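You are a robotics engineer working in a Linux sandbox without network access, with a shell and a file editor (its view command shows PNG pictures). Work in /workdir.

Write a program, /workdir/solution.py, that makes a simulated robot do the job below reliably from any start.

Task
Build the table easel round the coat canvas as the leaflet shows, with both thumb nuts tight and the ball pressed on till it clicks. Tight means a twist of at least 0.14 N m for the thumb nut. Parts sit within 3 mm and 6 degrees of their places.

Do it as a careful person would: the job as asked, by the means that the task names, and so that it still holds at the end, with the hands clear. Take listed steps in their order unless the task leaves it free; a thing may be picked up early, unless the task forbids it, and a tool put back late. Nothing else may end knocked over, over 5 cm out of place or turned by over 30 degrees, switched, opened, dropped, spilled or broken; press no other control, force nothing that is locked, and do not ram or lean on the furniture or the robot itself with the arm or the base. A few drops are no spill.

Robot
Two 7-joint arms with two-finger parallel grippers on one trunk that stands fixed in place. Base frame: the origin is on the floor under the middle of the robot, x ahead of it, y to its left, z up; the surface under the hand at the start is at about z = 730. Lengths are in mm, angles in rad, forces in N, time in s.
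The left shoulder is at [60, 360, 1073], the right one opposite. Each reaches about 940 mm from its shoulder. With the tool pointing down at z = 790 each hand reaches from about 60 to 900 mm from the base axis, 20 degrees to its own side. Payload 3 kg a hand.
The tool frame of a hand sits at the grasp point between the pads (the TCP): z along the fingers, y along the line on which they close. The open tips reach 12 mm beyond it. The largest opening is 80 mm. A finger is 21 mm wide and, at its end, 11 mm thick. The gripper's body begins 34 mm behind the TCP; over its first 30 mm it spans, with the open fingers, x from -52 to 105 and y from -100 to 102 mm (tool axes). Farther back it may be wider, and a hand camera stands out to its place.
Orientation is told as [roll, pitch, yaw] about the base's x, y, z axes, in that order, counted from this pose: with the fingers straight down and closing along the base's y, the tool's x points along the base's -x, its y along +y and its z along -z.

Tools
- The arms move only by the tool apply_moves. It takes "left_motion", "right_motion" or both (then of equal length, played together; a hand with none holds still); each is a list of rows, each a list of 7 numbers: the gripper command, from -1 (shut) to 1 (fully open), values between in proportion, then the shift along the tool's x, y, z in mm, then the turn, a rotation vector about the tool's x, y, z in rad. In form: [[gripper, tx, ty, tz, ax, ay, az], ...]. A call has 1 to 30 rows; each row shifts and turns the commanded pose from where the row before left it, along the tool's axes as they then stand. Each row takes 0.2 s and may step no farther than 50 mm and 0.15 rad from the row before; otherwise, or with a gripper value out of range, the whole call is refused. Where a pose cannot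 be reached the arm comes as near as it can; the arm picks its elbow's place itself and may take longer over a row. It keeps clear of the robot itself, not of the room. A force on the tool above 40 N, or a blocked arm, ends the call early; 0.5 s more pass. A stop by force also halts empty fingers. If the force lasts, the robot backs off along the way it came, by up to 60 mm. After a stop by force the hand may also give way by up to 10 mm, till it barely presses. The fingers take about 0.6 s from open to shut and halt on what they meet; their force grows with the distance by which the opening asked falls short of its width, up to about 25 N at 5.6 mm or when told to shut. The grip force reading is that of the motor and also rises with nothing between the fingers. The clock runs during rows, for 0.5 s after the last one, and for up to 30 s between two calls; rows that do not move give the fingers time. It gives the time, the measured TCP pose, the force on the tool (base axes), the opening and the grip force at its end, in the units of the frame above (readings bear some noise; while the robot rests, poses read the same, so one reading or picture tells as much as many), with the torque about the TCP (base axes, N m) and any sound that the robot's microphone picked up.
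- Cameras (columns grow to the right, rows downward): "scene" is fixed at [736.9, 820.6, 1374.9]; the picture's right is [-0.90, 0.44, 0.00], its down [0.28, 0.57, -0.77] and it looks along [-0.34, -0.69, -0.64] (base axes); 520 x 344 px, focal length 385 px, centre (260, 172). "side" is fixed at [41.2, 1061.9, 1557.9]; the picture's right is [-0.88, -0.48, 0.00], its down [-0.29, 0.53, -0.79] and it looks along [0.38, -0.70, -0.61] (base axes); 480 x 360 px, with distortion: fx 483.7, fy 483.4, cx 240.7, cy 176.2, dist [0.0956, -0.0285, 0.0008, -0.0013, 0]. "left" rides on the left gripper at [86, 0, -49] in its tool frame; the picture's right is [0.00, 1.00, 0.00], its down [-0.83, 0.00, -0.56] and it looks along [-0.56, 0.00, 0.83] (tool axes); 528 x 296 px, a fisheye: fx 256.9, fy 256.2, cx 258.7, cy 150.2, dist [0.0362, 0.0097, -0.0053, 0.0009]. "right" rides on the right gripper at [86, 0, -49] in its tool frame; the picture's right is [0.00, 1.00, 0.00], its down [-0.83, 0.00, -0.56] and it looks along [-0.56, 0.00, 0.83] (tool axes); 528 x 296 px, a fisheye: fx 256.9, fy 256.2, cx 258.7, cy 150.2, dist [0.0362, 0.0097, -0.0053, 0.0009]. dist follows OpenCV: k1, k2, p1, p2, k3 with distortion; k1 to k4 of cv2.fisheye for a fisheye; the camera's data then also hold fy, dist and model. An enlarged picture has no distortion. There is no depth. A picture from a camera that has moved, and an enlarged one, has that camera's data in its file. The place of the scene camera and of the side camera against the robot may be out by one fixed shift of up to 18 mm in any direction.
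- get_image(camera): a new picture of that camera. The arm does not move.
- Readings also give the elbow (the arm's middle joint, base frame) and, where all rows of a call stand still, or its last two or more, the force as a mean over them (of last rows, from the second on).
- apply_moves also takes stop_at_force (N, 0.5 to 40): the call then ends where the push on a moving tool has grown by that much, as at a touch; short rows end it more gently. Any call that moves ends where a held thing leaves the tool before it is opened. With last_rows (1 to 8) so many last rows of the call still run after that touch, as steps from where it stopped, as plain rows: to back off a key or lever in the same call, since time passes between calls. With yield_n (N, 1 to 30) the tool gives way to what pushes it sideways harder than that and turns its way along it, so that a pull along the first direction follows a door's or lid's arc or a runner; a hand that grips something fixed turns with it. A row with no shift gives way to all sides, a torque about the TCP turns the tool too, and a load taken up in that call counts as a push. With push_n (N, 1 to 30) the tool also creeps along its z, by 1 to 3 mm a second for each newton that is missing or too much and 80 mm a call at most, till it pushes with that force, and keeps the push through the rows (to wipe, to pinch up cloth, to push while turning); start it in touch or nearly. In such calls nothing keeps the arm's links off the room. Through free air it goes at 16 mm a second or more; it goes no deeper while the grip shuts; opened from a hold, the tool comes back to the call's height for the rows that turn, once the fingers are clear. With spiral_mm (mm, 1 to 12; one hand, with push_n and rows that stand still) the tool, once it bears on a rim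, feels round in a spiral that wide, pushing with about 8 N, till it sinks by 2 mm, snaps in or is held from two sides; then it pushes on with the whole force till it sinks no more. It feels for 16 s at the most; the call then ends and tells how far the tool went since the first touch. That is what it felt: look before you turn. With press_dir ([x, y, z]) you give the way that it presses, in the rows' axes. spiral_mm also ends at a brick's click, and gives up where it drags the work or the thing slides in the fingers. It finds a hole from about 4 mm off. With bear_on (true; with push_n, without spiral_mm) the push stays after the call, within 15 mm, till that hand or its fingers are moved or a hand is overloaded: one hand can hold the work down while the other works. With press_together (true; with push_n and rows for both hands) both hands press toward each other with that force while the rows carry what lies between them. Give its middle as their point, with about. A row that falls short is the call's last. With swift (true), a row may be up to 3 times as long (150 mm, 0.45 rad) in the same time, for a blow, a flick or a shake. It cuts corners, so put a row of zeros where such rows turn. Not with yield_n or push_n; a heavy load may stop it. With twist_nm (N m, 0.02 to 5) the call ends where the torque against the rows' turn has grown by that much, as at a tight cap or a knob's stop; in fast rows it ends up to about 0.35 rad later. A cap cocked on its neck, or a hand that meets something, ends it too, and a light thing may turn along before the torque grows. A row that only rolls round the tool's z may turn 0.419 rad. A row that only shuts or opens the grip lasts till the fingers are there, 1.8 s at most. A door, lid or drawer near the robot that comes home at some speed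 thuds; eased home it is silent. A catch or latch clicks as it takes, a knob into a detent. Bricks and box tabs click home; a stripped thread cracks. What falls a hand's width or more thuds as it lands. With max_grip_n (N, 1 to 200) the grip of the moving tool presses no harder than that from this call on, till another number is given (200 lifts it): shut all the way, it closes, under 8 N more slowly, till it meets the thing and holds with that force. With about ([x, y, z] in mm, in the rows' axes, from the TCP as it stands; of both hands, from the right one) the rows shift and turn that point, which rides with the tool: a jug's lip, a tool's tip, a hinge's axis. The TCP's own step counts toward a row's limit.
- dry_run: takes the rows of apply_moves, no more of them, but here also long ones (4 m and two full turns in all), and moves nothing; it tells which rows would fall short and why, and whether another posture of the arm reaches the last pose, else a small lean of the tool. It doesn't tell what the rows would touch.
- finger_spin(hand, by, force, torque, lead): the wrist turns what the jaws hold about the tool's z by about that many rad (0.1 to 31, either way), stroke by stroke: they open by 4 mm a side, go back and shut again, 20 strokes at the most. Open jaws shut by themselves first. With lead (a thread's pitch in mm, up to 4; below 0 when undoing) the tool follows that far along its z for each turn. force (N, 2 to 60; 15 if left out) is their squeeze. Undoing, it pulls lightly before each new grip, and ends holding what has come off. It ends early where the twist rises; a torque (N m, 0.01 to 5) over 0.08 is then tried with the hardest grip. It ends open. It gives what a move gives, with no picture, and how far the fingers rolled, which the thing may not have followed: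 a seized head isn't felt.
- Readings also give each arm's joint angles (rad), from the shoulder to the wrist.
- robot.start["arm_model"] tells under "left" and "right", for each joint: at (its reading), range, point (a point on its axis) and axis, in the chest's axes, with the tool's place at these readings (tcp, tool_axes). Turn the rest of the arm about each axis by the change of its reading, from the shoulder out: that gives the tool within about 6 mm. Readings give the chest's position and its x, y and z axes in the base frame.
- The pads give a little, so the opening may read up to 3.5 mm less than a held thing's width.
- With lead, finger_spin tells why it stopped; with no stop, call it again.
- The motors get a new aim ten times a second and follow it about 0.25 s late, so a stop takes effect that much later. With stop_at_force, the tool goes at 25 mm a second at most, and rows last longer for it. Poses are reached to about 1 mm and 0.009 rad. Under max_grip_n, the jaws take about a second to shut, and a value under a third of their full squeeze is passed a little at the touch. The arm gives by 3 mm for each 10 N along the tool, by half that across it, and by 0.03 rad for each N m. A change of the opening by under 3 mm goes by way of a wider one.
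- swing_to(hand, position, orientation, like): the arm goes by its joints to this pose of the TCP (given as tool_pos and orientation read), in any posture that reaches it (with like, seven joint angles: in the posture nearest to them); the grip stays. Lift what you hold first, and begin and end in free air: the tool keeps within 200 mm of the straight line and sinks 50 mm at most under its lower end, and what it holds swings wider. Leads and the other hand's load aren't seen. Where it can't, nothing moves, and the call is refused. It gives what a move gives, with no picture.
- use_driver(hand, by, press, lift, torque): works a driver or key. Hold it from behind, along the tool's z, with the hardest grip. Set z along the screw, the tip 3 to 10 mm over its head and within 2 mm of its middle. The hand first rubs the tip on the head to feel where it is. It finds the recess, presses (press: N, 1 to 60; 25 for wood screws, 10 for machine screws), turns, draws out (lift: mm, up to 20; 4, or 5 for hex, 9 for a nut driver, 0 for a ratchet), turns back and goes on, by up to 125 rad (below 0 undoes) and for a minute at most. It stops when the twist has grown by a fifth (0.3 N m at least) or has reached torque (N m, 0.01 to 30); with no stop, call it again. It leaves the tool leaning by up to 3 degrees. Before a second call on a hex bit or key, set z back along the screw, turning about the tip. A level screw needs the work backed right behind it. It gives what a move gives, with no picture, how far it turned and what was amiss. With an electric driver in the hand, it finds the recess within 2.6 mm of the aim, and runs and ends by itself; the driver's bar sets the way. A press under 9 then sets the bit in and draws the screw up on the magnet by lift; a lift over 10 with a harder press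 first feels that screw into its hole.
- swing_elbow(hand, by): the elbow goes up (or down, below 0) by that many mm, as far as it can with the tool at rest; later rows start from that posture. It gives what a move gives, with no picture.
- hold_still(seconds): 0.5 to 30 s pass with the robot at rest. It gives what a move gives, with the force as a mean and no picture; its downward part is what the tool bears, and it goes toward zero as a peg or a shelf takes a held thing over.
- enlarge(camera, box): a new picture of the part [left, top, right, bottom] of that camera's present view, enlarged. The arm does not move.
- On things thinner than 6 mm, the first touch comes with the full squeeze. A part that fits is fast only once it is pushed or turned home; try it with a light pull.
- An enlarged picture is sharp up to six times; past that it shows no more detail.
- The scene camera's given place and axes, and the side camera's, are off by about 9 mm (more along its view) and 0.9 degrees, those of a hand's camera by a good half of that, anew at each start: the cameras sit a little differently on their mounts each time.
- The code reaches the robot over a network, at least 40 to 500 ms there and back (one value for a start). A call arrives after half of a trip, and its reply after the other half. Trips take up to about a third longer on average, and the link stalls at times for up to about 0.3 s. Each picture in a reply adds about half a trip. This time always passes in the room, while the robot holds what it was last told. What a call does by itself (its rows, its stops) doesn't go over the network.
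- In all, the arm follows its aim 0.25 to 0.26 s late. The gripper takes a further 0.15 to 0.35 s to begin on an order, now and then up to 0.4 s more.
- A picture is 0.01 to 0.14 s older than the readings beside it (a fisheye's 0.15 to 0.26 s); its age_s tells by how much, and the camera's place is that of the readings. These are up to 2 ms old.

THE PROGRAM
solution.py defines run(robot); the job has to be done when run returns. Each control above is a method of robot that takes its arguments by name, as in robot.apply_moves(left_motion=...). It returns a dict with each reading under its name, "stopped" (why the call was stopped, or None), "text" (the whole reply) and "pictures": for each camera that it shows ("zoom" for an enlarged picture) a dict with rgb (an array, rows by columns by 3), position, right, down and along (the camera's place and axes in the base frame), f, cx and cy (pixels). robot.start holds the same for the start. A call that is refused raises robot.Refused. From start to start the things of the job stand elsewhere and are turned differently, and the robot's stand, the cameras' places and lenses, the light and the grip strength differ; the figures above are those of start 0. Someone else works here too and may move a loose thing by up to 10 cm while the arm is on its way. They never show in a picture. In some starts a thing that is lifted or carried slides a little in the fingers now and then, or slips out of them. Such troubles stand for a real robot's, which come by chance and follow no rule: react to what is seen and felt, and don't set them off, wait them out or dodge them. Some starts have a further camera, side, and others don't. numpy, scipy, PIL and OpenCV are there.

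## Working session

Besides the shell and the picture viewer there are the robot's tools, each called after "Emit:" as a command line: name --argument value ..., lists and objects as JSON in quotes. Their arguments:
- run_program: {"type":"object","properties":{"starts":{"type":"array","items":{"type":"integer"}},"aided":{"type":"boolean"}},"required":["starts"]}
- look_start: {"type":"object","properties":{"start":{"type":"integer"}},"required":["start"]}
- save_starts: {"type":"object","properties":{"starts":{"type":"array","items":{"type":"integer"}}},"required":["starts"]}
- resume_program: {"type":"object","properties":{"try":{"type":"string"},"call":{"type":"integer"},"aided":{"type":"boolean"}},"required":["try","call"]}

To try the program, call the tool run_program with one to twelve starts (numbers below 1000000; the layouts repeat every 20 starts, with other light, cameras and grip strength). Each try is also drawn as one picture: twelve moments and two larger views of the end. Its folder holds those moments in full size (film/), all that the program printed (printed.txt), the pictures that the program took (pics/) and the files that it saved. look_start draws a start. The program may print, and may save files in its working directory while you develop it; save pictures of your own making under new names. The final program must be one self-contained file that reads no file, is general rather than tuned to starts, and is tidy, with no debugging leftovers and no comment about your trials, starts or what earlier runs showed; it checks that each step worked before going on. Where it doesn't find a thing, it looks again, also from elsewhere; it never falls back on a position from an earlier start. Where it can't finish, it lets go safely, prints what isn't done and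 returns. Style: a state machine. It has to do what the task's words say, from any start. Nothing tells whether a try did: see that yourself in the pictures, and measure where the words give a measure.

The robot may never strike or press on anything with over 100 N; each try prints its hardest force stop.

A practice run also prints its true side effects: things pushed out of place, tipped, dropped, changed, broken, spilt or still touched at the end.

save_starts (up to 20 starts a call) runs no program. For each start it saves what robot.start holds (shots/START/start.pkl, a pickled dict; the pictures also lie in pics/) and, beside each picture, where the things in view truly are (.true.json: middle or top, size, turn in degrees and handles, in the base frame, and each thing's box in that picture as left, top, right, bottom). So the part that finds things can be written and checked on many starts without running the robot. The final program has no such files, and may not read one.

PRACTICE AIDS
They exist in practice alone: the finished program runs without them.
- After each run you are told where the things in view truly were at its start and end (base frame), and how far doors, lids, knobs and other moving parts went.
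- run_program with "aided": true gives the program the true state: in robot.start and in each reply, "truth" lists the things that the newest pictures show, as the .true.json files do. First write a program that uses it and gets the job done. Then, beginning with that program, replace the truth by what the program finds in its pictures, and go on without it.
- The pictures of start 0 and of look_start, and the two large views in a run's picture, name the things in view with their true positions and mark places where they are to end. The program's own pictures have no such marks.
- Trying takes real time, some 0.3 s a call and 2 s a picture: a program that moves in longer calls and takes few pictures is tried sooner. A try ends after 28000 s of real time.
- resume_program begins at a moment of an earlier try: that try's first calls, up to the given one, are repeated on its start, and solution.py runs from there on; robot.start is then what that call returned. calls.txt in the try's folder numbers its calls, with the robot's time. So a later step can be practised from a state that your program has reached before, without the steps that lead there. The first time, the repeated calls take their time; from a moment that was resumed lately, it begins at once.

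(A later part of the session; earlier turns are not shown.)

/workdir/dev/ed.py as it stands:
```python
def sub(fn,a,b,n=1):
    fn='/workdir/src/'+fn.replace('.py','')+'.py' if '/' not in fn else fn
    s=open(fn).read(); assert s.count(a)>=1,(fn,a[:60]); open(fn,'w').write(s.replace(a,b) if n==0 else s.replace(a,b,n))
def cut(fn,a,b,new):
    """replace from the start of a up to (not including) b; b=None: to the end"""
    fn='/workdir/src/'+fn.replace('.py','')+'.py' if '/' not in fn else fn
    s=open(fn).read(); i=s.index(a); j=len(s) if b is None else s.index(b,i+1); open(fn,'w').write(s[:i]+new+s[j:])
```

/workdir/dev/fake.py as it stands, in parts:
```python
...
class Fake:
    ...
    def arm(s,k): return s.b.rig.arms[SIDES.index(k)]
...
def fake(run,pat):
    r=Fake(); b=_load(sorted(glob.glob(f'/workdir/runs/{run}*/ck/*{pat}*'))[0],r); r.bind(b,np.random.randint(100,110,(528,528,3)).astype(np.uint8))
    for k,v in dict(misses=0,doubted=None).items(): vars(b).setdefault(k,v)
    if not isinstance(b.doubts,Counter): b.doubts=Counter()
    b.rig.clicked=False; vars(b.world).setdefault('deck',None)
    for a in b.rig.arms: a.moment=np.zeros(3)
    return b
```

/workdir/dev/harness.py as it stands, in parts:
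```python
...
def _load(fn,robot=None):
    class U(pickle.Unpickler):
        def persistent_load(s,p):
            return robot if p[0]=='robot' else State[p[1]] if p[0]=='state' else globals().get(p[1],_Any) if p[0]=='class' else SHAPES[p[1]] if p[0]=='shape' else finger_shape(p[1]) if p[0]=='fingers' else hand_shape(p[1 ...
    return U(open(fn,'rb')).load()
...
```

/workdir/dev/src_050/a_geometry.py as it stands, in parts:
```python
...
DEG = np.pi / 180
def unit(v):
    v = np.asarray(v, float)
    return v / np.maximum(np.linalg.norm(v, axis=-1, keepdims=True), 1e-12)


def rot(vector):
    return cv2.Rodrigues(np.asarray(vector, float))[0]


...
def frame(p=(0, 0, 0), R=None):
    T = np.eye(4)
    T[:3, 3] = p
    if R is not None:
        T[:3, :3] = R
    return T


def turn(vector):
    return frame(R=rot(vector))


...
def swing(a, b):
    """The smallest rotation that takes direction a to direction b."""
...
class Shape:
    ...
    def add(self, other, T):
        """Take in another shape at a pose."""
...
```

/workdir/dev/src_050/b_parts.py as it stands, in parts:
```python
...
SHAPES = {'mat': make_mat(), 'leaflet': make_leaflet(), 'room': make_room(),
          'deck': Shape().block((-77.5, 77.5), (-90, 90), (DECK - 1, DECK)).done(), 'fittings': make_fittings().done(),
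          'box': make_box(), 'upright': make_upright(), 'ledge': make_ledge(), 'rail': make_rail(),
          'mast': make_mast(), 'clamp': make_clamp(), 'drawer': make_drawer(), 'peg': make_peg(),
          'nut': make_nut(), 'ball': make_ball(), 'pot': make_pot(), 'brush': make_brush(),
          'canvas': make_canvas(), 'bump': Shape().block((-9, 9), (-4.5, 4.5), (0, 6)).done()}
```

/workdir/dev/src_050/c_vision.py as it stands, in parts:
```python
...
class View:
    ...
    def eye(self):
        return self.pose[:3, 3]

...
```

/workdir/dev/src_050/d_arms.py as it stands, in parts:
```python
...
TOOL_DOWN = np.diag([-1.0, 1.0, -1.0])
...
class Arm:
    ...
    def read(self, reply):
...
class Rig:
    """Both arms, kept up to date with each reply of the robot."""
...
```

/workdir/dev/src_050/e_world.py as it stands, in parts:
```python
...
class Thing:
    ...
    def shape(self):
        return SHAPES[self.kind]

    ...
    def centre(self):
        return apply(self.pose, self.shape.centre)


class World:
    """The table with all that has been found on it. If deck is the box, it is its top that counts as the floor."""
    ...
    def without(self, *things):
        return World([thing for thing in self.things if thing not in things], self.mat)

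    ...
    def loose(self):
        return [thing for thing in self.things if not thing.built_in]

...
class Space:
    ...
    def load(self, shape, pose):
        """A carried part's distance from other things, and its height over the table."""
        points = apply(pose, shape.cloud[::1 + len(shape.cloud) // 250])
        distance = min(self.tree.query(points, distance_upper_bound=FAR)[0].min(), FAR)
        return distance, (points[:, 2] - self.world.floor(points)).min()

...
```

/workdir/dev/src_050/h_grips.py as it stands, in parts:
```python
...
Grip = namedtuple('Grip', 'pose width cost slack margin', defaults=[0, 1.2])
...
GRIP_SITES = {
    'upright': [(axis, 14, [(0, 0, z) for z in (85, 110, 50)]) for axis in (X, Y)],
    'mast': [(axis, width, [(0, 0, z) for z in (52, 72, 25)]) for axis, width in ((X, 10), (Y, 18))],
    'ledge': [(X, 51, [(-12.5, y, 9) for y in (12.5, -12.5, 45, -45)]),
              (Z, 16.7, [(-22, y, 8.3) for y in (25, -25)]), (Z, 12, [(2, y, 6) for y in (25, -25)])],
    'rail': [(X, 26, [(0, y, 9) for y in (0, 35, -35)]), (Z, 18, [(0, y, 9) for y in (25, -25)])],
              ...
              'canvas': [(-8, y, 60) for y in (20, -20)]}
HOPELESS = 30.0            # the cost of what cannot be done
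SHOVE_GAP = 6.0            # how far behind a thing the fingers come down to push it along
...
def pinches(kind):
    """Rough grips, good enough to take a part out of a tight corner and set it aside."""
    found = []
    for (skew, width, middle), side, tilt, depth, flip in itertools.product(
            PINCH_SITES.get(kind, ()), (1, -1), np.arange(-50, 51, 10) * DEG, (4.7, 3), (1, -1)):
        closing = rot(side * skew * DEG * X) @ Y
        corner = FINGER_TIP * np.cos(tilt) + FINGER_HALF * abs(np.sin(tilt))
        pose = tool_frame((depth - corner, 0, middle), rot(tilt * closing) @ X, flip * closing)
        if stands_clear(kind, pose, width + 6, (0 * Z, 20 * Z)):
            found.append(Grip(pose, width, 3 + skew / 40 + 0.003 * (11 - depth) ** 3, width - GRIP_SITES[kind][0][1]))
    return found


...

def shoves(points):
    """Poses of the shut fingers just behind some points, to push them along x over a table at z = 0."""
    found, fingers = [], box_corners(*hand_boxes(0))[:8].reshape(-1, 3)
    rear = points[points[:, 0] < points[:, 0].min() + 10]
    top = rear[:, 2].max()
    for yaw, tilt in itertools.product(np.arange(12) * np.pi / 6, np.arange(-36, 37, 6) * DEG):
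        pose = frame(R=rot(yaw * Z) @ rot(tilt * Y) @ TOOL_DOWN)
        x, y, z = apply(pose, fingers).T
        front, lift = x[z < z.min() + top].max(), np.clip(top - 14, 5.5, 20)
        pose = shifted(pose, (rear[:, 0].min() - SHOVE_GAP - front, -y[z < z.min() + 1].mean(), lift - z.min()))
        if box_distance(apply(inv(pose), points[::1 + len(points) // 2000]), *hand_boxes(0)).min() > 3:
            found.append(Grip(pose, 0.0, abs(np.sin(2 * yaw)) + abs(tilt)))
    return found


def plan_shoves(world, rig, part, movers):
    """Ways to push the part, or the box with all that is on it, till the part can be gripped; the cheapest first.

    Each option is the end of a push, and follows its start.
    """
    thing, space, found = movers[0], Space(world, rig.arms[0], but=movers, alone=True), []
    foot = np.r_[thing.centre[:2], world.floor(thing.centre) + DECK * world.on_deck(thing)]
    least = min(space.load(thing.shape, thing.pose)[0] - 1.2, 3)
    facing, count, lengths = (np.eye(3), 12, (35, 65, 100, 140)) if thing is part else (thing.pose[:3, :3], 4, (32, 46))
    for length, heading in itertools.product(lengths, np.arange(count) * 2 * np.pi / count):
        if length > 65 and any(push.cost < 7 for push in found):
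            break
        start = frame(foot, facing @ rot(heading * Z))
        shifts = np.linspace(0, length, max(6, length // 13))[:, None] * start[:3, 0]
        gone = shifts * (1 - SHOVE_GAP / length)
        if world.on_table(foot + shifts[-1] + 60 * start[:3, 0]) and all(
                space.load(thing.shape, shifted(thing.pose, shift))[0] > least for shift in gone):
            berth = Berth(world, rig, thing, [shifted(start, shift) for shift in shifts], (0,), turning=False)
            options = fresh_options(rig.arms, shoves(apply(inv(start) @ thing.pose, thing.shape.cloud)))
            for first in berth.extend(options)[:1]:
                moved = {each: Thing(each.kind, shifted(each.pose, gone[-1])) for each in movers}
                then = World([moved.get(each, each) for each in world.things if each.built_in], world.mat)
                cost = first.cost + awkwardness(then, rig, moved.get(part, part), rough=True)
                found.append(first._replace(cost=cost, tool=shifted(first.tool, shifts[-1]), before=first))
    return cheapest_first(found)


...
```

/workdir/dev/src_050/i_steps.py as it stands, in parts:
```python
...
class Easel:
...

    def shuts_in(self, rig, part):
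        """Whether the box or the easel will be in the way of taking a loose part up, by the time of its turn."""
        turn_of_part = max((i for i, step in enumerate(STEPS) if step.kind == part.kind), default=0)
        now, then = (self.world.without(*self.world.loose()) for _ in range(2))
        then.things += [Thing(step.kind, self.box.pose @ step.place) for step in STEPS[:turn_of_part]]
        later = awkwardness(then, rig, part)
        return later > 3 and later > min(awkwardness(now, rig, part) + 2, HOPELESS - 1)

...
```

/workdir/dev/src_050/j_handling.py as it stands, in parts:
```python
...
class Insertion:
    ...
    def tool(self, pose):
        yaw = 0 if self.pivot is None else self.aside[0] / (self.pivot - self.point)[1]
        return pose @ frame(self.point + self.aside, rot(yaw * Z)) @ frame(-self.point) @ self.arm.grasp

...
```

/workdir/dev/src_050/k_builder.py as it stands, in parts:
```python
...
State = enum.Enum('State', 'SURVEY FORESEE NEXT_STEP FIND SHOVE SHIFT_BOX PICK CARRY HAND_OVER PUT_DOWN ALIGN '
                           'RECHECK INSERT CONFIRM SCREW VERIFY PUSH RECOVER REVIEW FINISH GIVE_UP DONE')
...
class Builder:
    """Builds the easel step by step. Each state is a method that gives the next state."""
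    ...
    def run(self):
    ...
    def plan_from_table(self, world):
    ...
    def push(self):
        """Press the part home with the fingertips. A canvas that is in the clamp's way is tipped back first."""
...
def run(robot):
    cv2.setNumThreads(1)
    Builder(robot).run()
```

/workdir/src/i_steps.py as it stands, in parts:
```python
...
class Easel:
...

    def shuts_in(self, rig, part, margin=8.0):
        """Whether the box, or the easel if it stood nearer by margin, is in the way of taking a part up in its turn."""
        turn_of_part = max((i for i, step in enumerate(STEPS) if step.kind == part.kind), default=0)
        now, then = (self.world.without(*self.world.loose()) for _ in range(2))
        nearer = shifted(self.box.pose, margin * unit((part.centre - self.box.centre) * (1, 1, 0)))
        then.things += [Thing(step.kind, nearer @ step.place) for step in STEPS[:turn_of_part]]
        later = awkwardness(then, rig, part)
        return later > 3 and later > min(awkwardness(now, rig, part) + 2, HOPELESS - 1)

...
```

```bash
cd /workdir; cat > /tmp/e.py <<'EOF'
exec(open('/workdir/dev/ed.py').read())
sub('i_steps','''    def shuts_in(self, rig, part, margin=8.0):
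        """Whether the box, or the easel if it stood nearer by margin, is in the way of taking a part up in its turn."""
''','''    def shuts_in(self, rig, part):
        """Whether the box or the easel will be in the way of taking a loose part up, by the time of its turn.

        The part's pose is still a rough one, so the easel is taken to stand somewhat nearer to it.
        """
''')
sub('i_steps','margin * unit((part.centre','25 * unit((part.centre')
sub('h_grips','''def shoves(points):
    """Poses of the shut fingers just behind some points, to push them along x over a table at z = 0."""
''','''def shoves(points, leans):
    """Poses of the shut fingers just behind some points, to push them along x over a table at z = 0."""
''')
sub('h_grips','''    for yaw, tilt in itertools.product(np.arange(12) * np.pi / 6, np.arange(-36, 37, 6) * DEG):
        pose = frame(R=rot(yaw * Z) @ rot(tilt * Y) @ TOOL_DOWN)
''','''    for yaw, tilt, lean in itertools.product(np.arange(12) * np.pi / 6, np.arange(-36, 37, 6) * DEG, leans):
        pose = frame(R=rot(yaw * Z) @ rot(tilt * Y) @ rot(lean * X) @ TOOL_DOWN)
''')
sub('h_grips','abs(np.sin(2 * yaw)) + abs(tilt)))','abs(np.sin(2 * yaw)) + abs(tilt) + 2 * abs(lean)))')
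sub('h_grips','def plan_shoves(world, rig, part, movers):','def plan_shoves(world, rig, part, movers, leans=(0,)):')
sub('h_grips','thing.shape.cloud)))\n            for first','thing.shape.cloud), leans))\n            for first')
EOF
python3 /tmp/e.py
cat > /tmp/t.py <<'EOF'
exec(open('/workdir/dev/fake.py').read())
import types
note=lambda *a:None
k=int(sys.argv[1])
def show(label,w,rig,part):
    w=w.without(*[x for x in w.loose() if x is not part]); t=time.time()
    ps=plan_shoves(w,rig,part,[part],(-0.3,0.3))
    print(label,part.kind,part.centre.round(),len(ps),[(round(float(o.cost),1),round(float(o.before.cost),1),o.arm.side,(o.tool-o.before.tool)[:2,3].round()) for o in ps[:2]],round(time.time()-t),flush=True)
if k==0:
    w=World()
    for kk,P,bi in pickle.load(open('/workdir/dev/w146_end.pkl','rb')): w.add(kk,P).built_in=bi
    w.mat=w.things[0]; peg=max((t for t in w.things if t.kind=='peg'),key=lambda t:t.centre[0])
    rig=Rig(types.SimpleNamespace(start=pickle.load(open('/workdir/shots/6/start.pkl','rb'))))
    show('146',w,rig,peg)
    peg.pose=frame((794,-4,744.3),rot(-25*DEG*Z)@swing(Z,X))@frame(-SHAPES['peg'].centre); show('146a',w,rig,peg)
for f in sorted(glob.glob('/workdir/dev/mc_1_*.pkl'))[k::2]:
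    b=_load(f,Fake()); show(f[-8:]+str(b.easel.box.pose[:2,3].round()),b.world,b.rig,b.part)
EOF
(OMP_NUM_THREADS=1 timeout 200 python3 /tmp/t.py 0 > /tmp/o0 &  OMP_NUM_THREADS=1 timeout 200 python3 /tmp/t.py 1 > /tmp/o1; wait); cat /tmp/o0 /tmp/o1
```

```text
146 peg [803.  -3. 744.] 15 [(3.3, 1.8, 'right', array([-32., -56.])), (5.0, 1.8, 'right', array([-18., -30.]))] 35
146a peg [794.  -4. 744.] 16 [(2.5, 1.2, 'right', array([-32., -56.])), (2.6, 1.2, 'right', array([-18., -30.]))] 44
_108.pkl[637. 130.] peg [755. 167. 744.] 0 [] 11
1_11.pkl[538.  30.] ball [642. -49. 750.] 1 [(32.4, 2.4, 'right', array([ 0., 35.]))] 9
_123.pkl[588. 181.] rail [691. 261. 747.] 3 [(30.9, 0.9, 'left', array([  0., -35.])), (31.0, 1.0, 'left', array([  0., -65.]))] 8
_139.pkl[687.  81.] brush [598. 129. 743.] 2 [(30.7, 0.7, 'left', array([  0., -65.])), (30.7, 0.7, 'left', array([  0., -35.]))] 27
_156.pkl[637. 130.] upright [741. 143. 745.] 4 [(30.6, 0.6, 'left', array([  0., -35.])), (30.7, 0.7, 'left', array([  0., -65.]))] 10
1_18.pkl[538. -20.] ball [ 607. -122.  750.] 0 [] 13
1_26.pkl[637. -20.] upright [ 743. -153.  745.] 4 [(30.9, 0.9, 'right', array([ 0., 35.])), (30.9, 0.9, 'right', array([ 0., 65.]))] 7
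1_45.pkl[688. 130.] upright [723.  20. 745.] 0 [] 3
1_69.pkl[688.  81.] ball [788.  78. 750.] 0 [] 6
1_80.pkl[687. 129.] mast [790. 145. 747.] 0 [] 6
1_94.pkl[688.  80.] brush [722. -84. 743.] 2 [(3.4, 1.4, 'right', array([-30.,  18.])), (33.4, 3.4, 'right', array([-18., -30.]))] 5
1_97.pkl[688.  80.] clamp [805. 181. 746.] 1 [(31.9, 1.9, 'left', array([  0., -35.]))] 7
_109.pkl[538. -20.] ball [646.  35. 750.] 0 [] 9
_110.pkl[638. -20.] nut [738. -62. 745.] 0 [] 4
_128.pkl[688. -70.] nut [790. -14. 745.] 0 [] 5
1_15.pkl[638. -20.] ball [745. -31. 752.] 0 [] 6
_164.pkl[688.  80.] nut [785.   2. 745.] 1 [(37.8, 7.8, 'right', array([ 0., 35.]))] 5
1_20.pkl[688.  80.] brush [755. 191. 743.] 0 [] 6
1_36.pkl[688.  80.] nut [790.  85. 745.] 0 [] 6
_1_5.pkl[538. -20.] nut [635. -90. 748.] 2 [(32.4, 2.4, 'right', array([ 0., 35.])), (32.8, 2.8, 'right', array([ 0., 65.]))] 6
1_70.pkl[637. 130.] rail [688.  20. 747.] 0 [] 0
1_82.pkl[688.  80.] ledge [802.  81. 746.] 0 [] 11
1_96.pkl[688. -70.] peg [783. -32. 744.] 0 [] 8
1_99.pkl[688.  80.] peg [793. 114. 744.] 0 [] 6
```

```bash
cd /workdir; cat > /tmp/e.py <<'EOF'
exec(open('/workdir/dev/ed.py').read())
sub('h_grips','def plan_shoves(world, rig, part, movers, leans=(0,)):','def plan_shoves(world, rig, part, movers):')
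sub('h_grips','''    facing, count, lengths = (np.eye(3), 12, (35, 65, 100, 140)) if thing is part else (thing.pose[:3, :3], 4, (32, 46))
    for length, heading in itertools.product(lengths, np.arange(count) * 2 * np.pi / count):
        if length > 65 and any(push.cost < 7 for push in found):
''','''    facing, count, forms = (np.eye(3), 12, PART_SHOVES) if thing is part else (thing.pose[:3, :3], 4, BOX_SHOVES)
    for (length, lean), heading in itertools.product(forms, np.arange(count) * 2 * np.pi / count):
        if (length > 65 or lean) and any(push.cost < 7 for push in found):
''')
sub('h_grips','thing.shape.cloud), leans))','thing.shape.cloud), lean))')
sub('h_grips','def shoves(points, leans):','def shoves(points, lean):')
sub('h_grips','''    for yaw, tilt, lean in itertools.product(np.arange(12) * np.pi / 6, np.arange(-36, 37, 6) * DEG, leans):
        pose = frame(R=rot(yaw * Z) @ rot(tilt * Y) @ rot(lean * X) @ TOOL_DOWN)
''','''    for yaw, tilt, roll in itertools.product(np.arange(12) * np.pi / 6, np.arange(-36, 37, 6) * DEG, {lean, -lean}):
        pose = frame(R=rot(yaw * Z) @ rot(tilt * Y) @ rot(roll * X) @ TOOL_DOWN)
''')
sub('h_grips','+ 2 * abs(lean)))','+ 2 * lean))')
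sub('h_grips','''HOPELESS = 30.0 ''','''# Pushes along the table, in the order in which they are weighed: the length, and how far the hand leans sideways.
PART_SHOVES = ((35, 0), (65, 0), (65, 0.3), (35, 0.3), (100, 0), (140, 0))
BOX_SHOVES = ((32, 0), (46, 0))
HOPELESS = 30.0 ''')
EOF
python3 /tmp/e.py; cat build.py; cat src/*dev* 2>/dev/null | head -5; ls src dev | tr '\n' ' '
```

```text
"""build.py -> final solution.py ; build.py dev [key=value ...] -> with harness (stop=regex, resume=ckfile, state=, script=)"""
import glob,sys,json,re,os
text='\n\n'.join(open(f).read() for f in sorted(glob.glob('/workdir/src/*.py')))
if sys.argv[1:]:
    text+='\n\n'+open('/workdir/dev/harness.py').read(); cfg={'resume':{}}
    for a in sys.argv[2:]:
        k,v=a.split('=',1)
        if k=='resume':
            run,pat=v.split(':'); f=sorted(glob.glob(f'/workdir/runs/{run}*/ck/*{pat}*'))
            f=f[0]; cfg['resume'][re.search(r'start(\d+)',f).group(1)]=f; print('try',f.split('/')[3],'call',int(os.path.basename(f).split('_')[0]),os.path.basename(f))
        else: cfg[k]='/workdir/'+v if k=='script' else v
    json.dump(cfg,open('/workdir/dev/cfg.json','w'))
else: text=''.join(l for l in text.splitlines(True) if not l.rstrip().endswith('# dev'))
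compile(text,'solution.py','exec')
open('/workdir/solution.py','w').write(text)
print(len(text.splitlines()),'lines')
dev: __pycache__ cal008.pkl carries.py cfg.json collect.py deck.py ed.py ex.py fake.py final_v1.py final_v2.py flank.py flank2.py flank3.py harness.py l16.pkl lg.sh lib.py mc.py mc1.log mc_1.txt mc_1_108.pkl mc_1_109.pkl mc_1_11.pkl mc_1_110.pkl mc_1_123.pkl mc_1_128.pkl mc_1_139.pkl mc_1_15.pkl mc_1_156.pkl mc_1_164.pkl mc_1_18.pkl mc_1_20.pkl mc_1_26.pkl mc_1_36.pkl mc_1_45.pkl mc_1_5.pkl mc_1_69.pkl mc_1_70.pkl mc_1_80.pkl mc_1_82.pkl mc_1_94.pkl mc_1_96.pkl mc_1_97.pkl mc_1_99.pkl meas.py meas2.py mk135.py mont.py peg146.pkl r135.py r140.py r146.py r16.pkl recon.py s135.py s_canvas.py s_deck.py seg.sh showlog.py src_048 src_050 surv.py t1.py t135.py t146.py t_ball.py t_ball2.py t_body.py t_body2.py t_cal.py t_canvas.py t_close.py t_dims.py t_hole.py t_meet.py t_meet2.py t_meet3.py t_moved.py t_plan.py t_search.py t_upto.py t_wide.py u146.py w135.pkl w146.pkl w146_end.pkl x_fine.py x_land.py x_meet.py x_probe.py x_swing.py x_touch.py x_track.py x_yield.py  src: a_geometry.py b_parts.py c_vision.py d_arms.py e_world.py f_search.py g_scout.py h_grips.py i_steps.py j_handling.py k_builder.py 
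```

```bash
cd /workdir; tail -45 dev/harness.py; cat dev/s_deck.py | head -20
```

```text
        return None
class _Any:
    def __new__(c,*a): return object.__new__(c)
def _dump(o,fn):
    with open(fn,'wb') as f: _P(f).dump(o)
def _load(fn,robot=None):
    class U(pickle.Unpickler):
        def persistent_load(s,p):
            return robot if p[0]=='robot' else State[p[1]] if p[0]=='state' else globals().get(p[1],_Any) if p[0]=='class' else SHAPES[p[1]] if p[0]=='shape' else finger_shape(p[1]) if p[0]=='fingers' else hand_shape(p[1])
    return U(open(fn,'rb')).load()
class _Stop(Exception): pass
def checkpoint(b):
    os.makedirs('ck',exist_ok=True); name=b.step.name.replace(' ','_') if b.step else '-'
    for v in b.views or (): v._cache={}
    st=b.rig.start; b.rig.start=None; _dump(b,f'ck/{_D.n:04d}_{name}_{b.state.name}.pkl'); b.rig.start=st
    note('==',name,b.state.name,f'cpu {time.process_time():.0f} real {time.time()-_D.t0:.0f} mem {resource.getrusage(0).ru_maxrss//1000}')
    if _D.troubles>=_D.most or _D.clock>_D.cap or time.time()-_D.t0>_D.real: print('capped'); raise _Stop()
    if _D.stop and re.search(_D.stop,f'{name} {b.state.name}') and _D.n>_D.n0: raise _Stop()
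import re,ctypes
def _one_thread():
        for n in ('scipy_openblas_set_num_threads64_','scipy_openblas_set_num_threads'):
            try: getattr(ctypes.CDLL(l),n)(1)
            except Exception: pass
_one_thread()
def run(robot):
    cv2.setNumThreads(1)
    cfg=json.load(open('/workdir/dev/cfg.json')); _D.stop=cfg.get('stop'); _D.most=int(cfg.get('most',99)); _D.cap=float(cfg.get('cap',2600)); _D.real=float(cfg.get('real',4000)); spy=_Spy(robot); _D.n0=0
    try:
        if robot.start.get('clock',1)>0.5:
            start=re.search(r'start(\d+)',os.getcwd()).group(1); fn=cfg['resume'][start]
            b=_load(fn,spy); _D.n=_D.n0=int(os.path.basename(fn).split('_')[0]); note('resumed',fn)
            for k in [k for k,v in vars(b).items() if hasattr(Builder,k) or isinstance(v,_Any)]: delattr(b,k)
            for k,v in vars(Builder(types.SimpleNamespace(start=pickle.load(open(f'/workdir/shots/{int(start)%20}/start.pkl','rb'))))).items():
                if k not in vars(b): setattr(b,k,v)
            vars(b.world).setdefault('deck',None); _D.stop=cfg.get('stop'+start,_D.stop)
            if cfg.get('state'): b.state=State[cfg['state']]
        else: b=Builder(spy)
        start=re.search(r'start(\d+)',os.getcwd()).group(1)
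        if cfg.get('skip'+start): STEPS[:]=[s for s in STEPS if not re.search(cfg['skip'+start],s.name)]
        if cfg.get('script'+start): cfg['script']='/workdir/'+cfg['script'+start]
        if cfg.get('script'): exec(open(cfg['script']).read(),{**globals(),'b':b})
        else: b.run(); checkpoint(b)
    except _Stop: print('stopped as asked')
    except Exception: note(traceback.format_exc()); print(traceback.format_exc()[-600:])
def lay(kind,near,off,up,yaws):
    part,b.views=b.scout.find(kind,np.array(near,float)); b.part=part
    spot=b.easel.box.pose[:3,3]+off
    takes=plan_takes(b.world,b.rig,part)
    puts=cheapest_first([p for yaw in yaws for p in table_berth(b.world,b.rig,part,resting(kind,up,yaw,spot)).extend(takes)[:1]])
    if not puts: return part
    b.option=puts[0].before; b.pick(); b.option=puts[0]; b.put_down(); note('laid',kind,p6(part.pose))
    part.pose=shifted(part.pose,(30,-20,60))
    return part
b.errands=[]
nut=lay('nut',(408,113,745),(-24,-18,DECK),Z,[0])
b.scout.look_for(nut); note('missing',b.scout.missing(),[(t.kind,t.centre) for t in b.world.loose() if t.kind=='nut'])
nut=min((t for t in b.world.loose() if t.kind=='nut'),key=lambda t:np.linalg.norm(t.centre-b.easel.box.centre))
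peg=lay('peg',(578,-224,744),(-26,62,DECK),X,np.arange(8)*0.78)
b.errands=[nut]; b.part=peg; b.failed=State.CARRY; b.state=State.RECOVER; b.option=None
b.run()
```

```bash
cd /workdir; cat > dev/s146.py <<'EOF'
note('would set aside', 0)
def _no(s):
    note('would set aside',[(p.kind,p.centre) for p in s.world.loose() if p.kind=='peg' and s.easel.shuts_in(s.rig,p)]); return State.NEXT_STEP
Builder.foresee=_no
b.run()
EOF
python3 build.py dev most=5 cap=1500 real=900 script=dev/s146.py 'stop=right_peg ALIGN'
```

```text
3606 lines
```

Emit:
run_program --starts '[146]'

```text
start 146: the program ran to its end; ended at 905 s after 393 calls; force stops 0; side effects: none; picture: runs/051_start146/film.png
truly, at the start (base frame, mm): easel upright middle [515.0, 317.0, 753.0], turned 108.0 degrees; brass peg middle [636.0, -240.0, 744.0], turned -66.0 degrees; easel upright middle [567.0, 317.0, 753.0], turned 108.0 degrees; brass peg middle [794.0, -5.0, 744.0], turned 65.0 degrees; easel ledge middle [637.0, 315.0, 746.0], turned -90.0 degrees; head rail middle [715.0, 315.0, 747.0], turned -90.0 degrees; easel mast middle [775.0, 316.0, 755.0], turned 155.0 degrees; coat canvas middle [770.0, -195.0, 813.0], turned -90.0 degrees; canvas clamp middle [492.0, -225.0, 746.0], turned 125.0 degrees; pencil drawer middle [608.0, -350.0, 741.0], turned -47.0 degrees; blue water pot middle [570.0, 37.0, 753.0], turned -107.0 degrees; short red brush middle [693.0, -145.0, 751.0], turned -180.0 degrees; thumb nut middle [489.0, -11.0, 745.0], turned -131.0 degrees; thumb nut middle [643.0, -98.0, 745.0], turned 137.0 degrees; ball finial middle [578.0, -35.0, 750.0], turned -128.0 degrees; easel box middle [687.0, 80.0, 770.0], turned -90.0 degrees
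truly, at the end (base frame, mm): easel upright middle [730.0, 158.0, 861.0], turned -92.0 degrees; brass peg middle [636.0, -240.0, 744.0], turned -66.0 degrees; easel upright middle [726.0, 59.0, 861.0], turned -92.0 degrees; brass peg middle [855.0, -16.0, 736.0], turned -4.0 degrees; easel ledge middle [637.0, 315.0, 746.0], turned -90.0 degrees; head rail middle [715.0, 315.0, 747.0], turned -90.0 degrees; easel mast middle [775.0, 316.0, 755.0], turned 161.0 degrees; coat canvas middle [770.0, -195.0, 813.0], turned -90.0 degrees; canvas clamp middle [492.0, -225.0, 746.0], turned 125.0 degrees; pencil drawer middle [608.0, -350.0, 741.0], turned -47.0 degrees; blue water pot middle [570.0, 37.0, 753.0], turned -107.0 degrees; short red brush middle [693.0, -145.0, 751.0], turned -180.0 degrees; thumb nut middle [489.0, -11.0, 745.0], turned -131.0 degrees; thumb nut middle [643.0, -98.0, 745.0], turned 137.0 degrees; ball finial middle [578.0, -35.0, 750.0], turned -128.0 degrees; easel leaflet middle [963.0, 49.0, 863.0], turned -94.0 degrees
PICK: the fingers shut to 0 mm on a part that is 39 mm wide
FIND: the right peg cannot be gripped where it lies
FIND: the right peg cannot be gripped where it lies
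FIND: the right peg cannot be gripped where it lies
capped
stopped as asked
```

```bash
cd /workdir; grep -n "would set" runs/051_start146/log.txt; awk '/right_peg FIND/{f=1} f' runs/051_start146/log.txt | grep -v "^\S* \S* box \|easel" | cut -c1-250 | head -70; ls runs/051_start146/ck | tail -22
```

```text
1:[0 0s] would set aside 0
14:[86 125s] would set aside [('peg', array([792.46,  -5.96, 747.88]))]
[182 308s] == right_peg FIND cpu 112 real 292 mem 346
[191 325s] lay flat peg 0.66 0.23 (0.94, 0.94)
[191 325s] hindrance 30.0 None
[191 325s] == right_peg FIND cpu 119 real 306 mem 346
[201 347s] lay flat peg 0.57 0.63 (0.94, 0.94)
[201 347s] shove 6.1 0.74 left [691.68 -42.29 773.12] [691.68   3.71 773.12] [ 0.41  0.   -0.91]
[201 347s] == right_peg SHIFT_BOX cpu 177 real 376 mem 346
[210 400s] shoved [-0.88 41.89  0.  ] [-2.  -4.4  0.7]
[220 416s] == right_peg FIND cpu 205 real 428 mem 346
[232 463s] lay flat peg 1.44 0.08 (0.93, 0.93)
[232 463s] hindrance 7.64 None
[232 463s] shove 7.64 3.46 right [806.33  24.46 759.56] [773.83 -31.83 759.56] [ 0.21  0.23 -0.95]
[232 463s] == right_peg SHOVE cpu 314 real 555 mem 346
[241 518s] shoved [-33.03 -54.86   0.  ] [ 0.6  0.5 -0.4]
[243 523s] == right_peg FIND cpu 315 real 576 mem 346
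[253 538s] lay flat peg 0.15 0.4 (0.92, 0.92)
[262 550s] lay flat peg 0.04 0.46 (0.94, 0.94)
[262 550s] hindrance 11.21 None
[262 550s] part [ 777.84  -36.71  744.57 -109.92  -32.27 -110.84] plan stopover right 7.81 8.71 grip [-11.87   0.    19.5  -58.94  61.19 -41.27] z [ 0.08  0.12 -0.99] 55
[262 550s] == right_peg PICK cpu 354 real 626 mem 346
[267 585s] last look [ 0.07  0.11 -0.05  0.24  0.02  0.  ] 0.92 78
[270 591s] TROUBLE the fingers shut to 0 mm on a part that is 39 mm wide
[270 591s] == right_peg RECOVER cpu 354 real 639 mem 346
[271 595s] == right_peg FIND cpu 354 real 640 mem 346
[297 635s] lay flat peg 0.76 0.02 (0.94, 0.94)
[297 635s] hindrance 30.0 None
[297 635s] == right_peg FIND cpu 387 real 694 mem 346
[309 683s] lay flat peg 0.46 0.24 (0.93, 0.94)
[309 683s] hindrance 30.0 None
[309 683s] TROUBLE the right peg cannot be gripped where it lies
[309 683s] == right_peg RECOVER cpu 391 real 714 mem 346
[309 683s] == right_peg FIND cpu 391 real 714 mem 346
[321 707s] lay flat peg 1.24 0.36 (0.94, 0.95)
[321 707s] hindrance 30.0 None
[321 707s] == right_peg FIND cpu 397 real 730 mem 346
[333 731s] lay flat peg 1.63 0.36 (0.95, 0.95)
[333 731s] hindrance 30.0 None
[333 731s] == right_peg FIND cpu 438 real 781 mem 346
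[345 781s] lay flat peg 1.6 0.61 (0.94, 0.95)
[345 781s] hindrance 30.0 None
[345 781s] TROUBLE the right peg cannot be gripped where it lies
[345 781s] == right_peg RECOVER cpu 443 real 803 mem 346
[345 781s] == right_peg FIND cpu 443 real 803 mem 346
[357 806s] lay flat peg 1.48 0.45 (0.94, 0.94)
[357 806s] hindrance 30.0 None
[357 806s] == right_peg FIND cpu 448 real 819 mem 346
[369 830s] lay flat peg 1.17 0.46 (0.94, 0.94)
[369 830s] hindrance 30.0 None
[369 830s] == right_peg FIND cpu 490 real 871 mem 346
[381 881s] lay flat peg 1.28 0.17 (0.94, 0.95)
[381 881s] hindrance 30.0 None
[381 881s] TROUBLE the right peg cannot be gripped where it lies
[381 881s] == right_peg RECOVER cpu 495 real 893 mem 346
[381 881s] == right_peg FIND cpu 495 real 893 mem 346
[393 905s] lay flat peg 1.01 0.25 (0.94, 0.95)
[393 905s] hindrance 30.0 None
[393 905s] == right_peg FIND cpu 499 real 907 mem 346
0182_left_upright_NEXT_STEP.pkl
0182_right_peg_FIND.pkl
0191_right_peg_FIND.pkl
0201_right_peg_SHIFT_BOX.pkl
0220_right_peg_FIND.pkl
0232_right_peg_SHOVE.pkl
0243_right_peg_FIND.pkl
0262_right_peg_PICK.pkl
0270_right_peg_RECOVER.pkl
0271_right_peg_FIND.pkl
0297_right_peg_FIND.pkl
0309_right_peg_FIND.pkl
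0309_right_peg_RECOVER.pkl
0321_right_peg_FIND.pkl
0333_right_peg_FIND.pkl
0345_right_peg_FIND.pkl
0345_right_peg_RECOVER.pkl
0357_right_peg_FIND.pkl
0369_right_peg_FIND.pkl
0381_right_peg_FIND.pkl
0381_right_peg_RECOVER.pkl
0393_right_peg_FIND.pkl
```

```bash
cd /workdir; grep -H -E "closed [0-9.]+ (39|26|20.6) |part that is (39|21|26) mm" runs/0[345]*/log.txt | grep -E "closed [0-9.]+ (39|20.6) |part that is (39|21)" | cut -c1-120 | tail -20
cat > /tmp/e.py <<'EOF'
exec(open('/workdir/dev/ed.py').read())
sub('h_grips','''            found.append(Grip(pose, width, 3 + skew / 40 + 0.003 * (11 - depth) ** 3, width - GRIP_SITES[kind][0][1]))
''','''            cost = 3 + (skew / 35) ** 3 + 0.003 * (11 - depth) ** 3
            found.append(Grip(pose, width, cost, width - GRIP_SITES[kind][0][1]))
''')
sub('h_grips','''"""Rough grips, good enough to take a part out of a tight corner and set it aside."""''','''"""Rough grips, to take a part out of a tight corner. The more askew, the likelier it is to spring away."""''')
EOF
python3 /tmp/e.py
cat > /tmp/t.py <<'EOF'
exec(open('/workdir/dev/fake.py').read())
note=lambda *a:None
b=_load('/workdir/runs/051_start146/ck/'+sys.argv[1],Fake()); t=time.time()
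print(b.part.centre,b.part.pose[:3,2],[e.kind for e in b.errands])
r=b.plan_from_table(b.world); o=r.option
print(r.by,r.cost,o.before.cost,o.arm.side,o.before.tool[:3,3],o.tool[:3,3],round(time.time()-t))
EOF
(OMP_NUM_THREADS=1 timeout 100 python3 /tmp/t.py 0262_right_peg_PICK.pkl > /tmp/o0 &  OMP_NUM_THREADS=1 timeout 100 python3 /tmp/t.py 0232_right_peg_SHOVE.pkl > /tmp/o1; wait); cat /tmp/o0 /tmp/o1
```

```text
runs/038_start66/log.txt:[303 617s] closed 37.7 39 [0.37 0.08 0.57 0.2  0.13 0.06] [0.4 0.  0.2]
runs/038_start71/log.txt:[325 595s] closed 37.9 39 [ 0.44  0.11 -0.06 -0.08 -0.    0.25] [-0.2  0.6  0.1]
runs/038_start73/log.txt:[198 356s] closed 37.5 39 [ 0.16 -0.15 -0.4   0.16  0.    0.01] [-0.4  0.  -0.8]
runs/039_start115/log.txt:[322 693s] closed 37.9 39 [-0.03 -0.34  0.58  0.13 -0.13 -0.18] [ 0.  -0.1 -0.6]
runs/039_start95/log.txt:[323 741s] closed 37.8 39 [ 0.32  0.32 -1.13 -0.2  -0.09  0.32] [ 0.1  0.3 -0.8]
runs/040_start100/log.txt:[199 377s] closed 37.9 39 [ 0.17  0.02  0.49  0.05  0.2  -0.18] [-0.7  0.1 -0.1]
runs/040_start106/log.txt:[302 698s] closed 38.3 39 [ 0.17 -0.08 -0.42  0.04  0.02 -0.21] [-0.8  0.4 -0.1]
runs/041_start111/log.txt:[303 585s] closed 38.0 39 [0.85 0.56 0.17 0.07 0.12 0.09] [0.2 0.3 0.3]
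runs/041_start112/log.txt:[232 423s] closed 37.9 39 [ 0.04 -0.17  0.03  0.18 -0.1  -0.08] [ 0.3 -0.4 -0.2]
runs/041_start113/log.txt:[207 420s] closed 37.8 39 [ 0.29 -0.4  -0.33  0.05  0.   -0.01] [ 0.2 -0.7  0.1]
runs/041_start114/log.txt:[342 742s] closed 38.1 39 [ 0.38 -0.38 -0.88 -0.04  0.21 -0.05] [ 0.2 -0.9  1.3]
runs/041_start114/log.txt:[366 833s] closed 37.7 39 [-0.35 -0.15  0.21 -0.19 -0.02 -0.12] [-0.1  0.2  0. ]
runs/041_start120/log.txt:[202 434s] closed 38.0 39 [-0.35  0.67  0.45  0.06 -0.03 -0.19] [ 0.1  0.3 -0.7]
runs/041_start121/log.txt:[196 372s] closed 37.9 39 [-0.12 -0.5  -0.31 -0.18  0.23 -0.16] [0.1 0.2 1.5]
runs/046_start112/log.txt:[280 484s] closed 37.9 39 [-0.46 -0.08 -0.12  0.03 -0.21 -0.25] [-0.1  0.4  0.1]
runs/047_start126/log.txt:[307 561s] closed 38.0 39 [ 0.14  0.7  -1.03  0.05 -0.1  -0.18] [ 0.  -0.5  0. ]
runs/047_start131/log.txt:[330 633s] closed 37.7 39 [-0.19 -0.05 -0.57  0.02 -0.11  0.29] [ 0.4 -0.5 -0.3]
runs/047_start132/log.txt:[204 362s] closed 37.8 39 [ 0.01 -0.86 -1.29  0.03 -0.04 -0.14] [-0.3  0.3  2.7]
runs/047_start133/log.txt:[221 394s] closed 38.1 39 [ 0.39  0.56 -0.73  0.18  0.12 -0.09] [0.1 0.1 0.1]
runs/051_start146/log.txt:[270 591s] TROUBLE the fingers shut to 0 mm on a part that is 39 mm wide
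[794.55 -26.66 744.57] [0.86 0.52 0.  ] ['peg']
shove 7.922069262424461 1.9732044872858343 right [751.29 -34.62 756.42] [786.29 -34.62 756.42] 17
[793.95  -3.93 744.37] [ 0.9  -0.43  0.  ] ['peg']
shove 7.635007967750966 3.455913841891367 right [806.33  24.46 759.56] [773.83 -31.83 759.56] 18
```

```bash
cd /workdir; python3 build.py; cp solution.py dev/final_v3.py; mkdir -p dev/src_052; cp src/*.py dev/src_052/; wc solution.py; awk 'length>120' solution.py | wc -l; grep -n -i -E "dev|debug|truth|open\(|pickle|start [0-9]|run [0-9]" solution.py | head -20; python3 -c "import solution; print('ok')"; diff dev/final_v2.py solution.py
```

```text
3474 lines
  3474  21926 176985 solution.py
0
ok
2124a2125,2127
> # Pushes along the table, in the order in which they are weighed: the length, and how far the hand leans sideways.
> PART_SHOVES = ((35, 0), (65, 0), (65, 0.3), (35, 0.3), (100, 0), (140, 0))
> BOX_SHOVES = ((32, 0), (46, 0))
2165c2168
<     """Rough grips, good enough to take a part out of a tight corner and set it aside."""
---
>     """Rough grips, to take a part out of a tight corner. The more askew, the likelier it is to spring away."""
2173c2176,2177
<             found.append(Grip(pose, width, 3 + skew / 40 + 0.003 * (11 - depth) ** 3, width - GRIP_SITES[kind][0][1]))
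---
>             cost = 3 + (skew / 35) ** 3 + 0.003 * (11 - depth) ** 3
>             found.append(Grip(pose, width, cost, width - GRIP_SITES[kind][0][1]))
2319c2323
< def shoves(points):
---
> def shoves(points, lean):
2324,2325c2328,2329
<     for yaw, tilt in itertools.product(np.arange(12) * np.pi / 6, np.arange(-36, 37, 6) * DEG):
<         pose = frame(R=rot(yaw * Z) @ rot(tilt * Y) @ TOOL_DOWN)
---
>     for yaw, tilt, roll in itertools.product(np.arange(12) * np.pi / 6, np.arange(-36, 37, 6) * DEG, {lean, -lean}):
>         pose = frame(R=rot(yaw * Z) @ rot(tilt * Y) @ rot(roll * X) @ TOOL_DOWN)
2330c2334
<             found.append(Grip(pose, 0.0, abs(np.sin(2 * yaw)) + abs(tilt)))
---
>             found.append(Grip(pose, 0.0, abs(np.sin(2 * yaw)) + abs(tilt) + 2 * lean))
2342,2344c2346,2348
<     facing, count, lengths = (np.eye(3), 12, (35, 65, 100, 140)) if thing is part else (thing.pose[:3, :3], 4, (32, 46))
<     for length, heading in itertools.product(lengths, np.arange(count) * 2 * np.pi / count):
<         if length > 65 and any(push.cost < 7 for push in found):
---
>     facing, count, forms = (np.eye(3), 12, PART_SHOVES) if thing is part else (thing.pose[:3, :3], 4, BOX_SHOVES)
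>     for (length, lean), heading in itertools.product(forms, np.arange(count) * 2 * np.pi / count):
>         if (length > 65 or lean) and any(push.cost < 7 for push in found):
2352c2356
<             options = fresh_options(rig.arms, shoves(apply(inv(start) @ thing.pose, thing.shape.cloud)))
---
>             options = fresh_options(rig.arms, shoves(apply(inv(start) @ thing.pose, thing.shape.cloud), lean))
2641c2645,2648
<         """Whether the box or the easel will be in the way of taking a loose part up, by the time of its turn."""
---
>         """Whether the box or the easel will be in the way of taking a loose part up, by the time of its turn.
> 
>         The part's pose is still a rough one, so the easel is taken to stand somewhat nearer to it.
>         """
2644c2651,2652
<         then.things += [Thing(step.kind, self.box.pose @ step.place) for step in STEPS[:turn_of_part]]
---
>         nearer = shifted(self.box.pose, 25 * unit((part.centre - self.box.centre) * (1, 1, 0)))
>         then.things += [Thing(step.kind, nearer @ step.place) for step in STEPS[:turn_of_part]]
```

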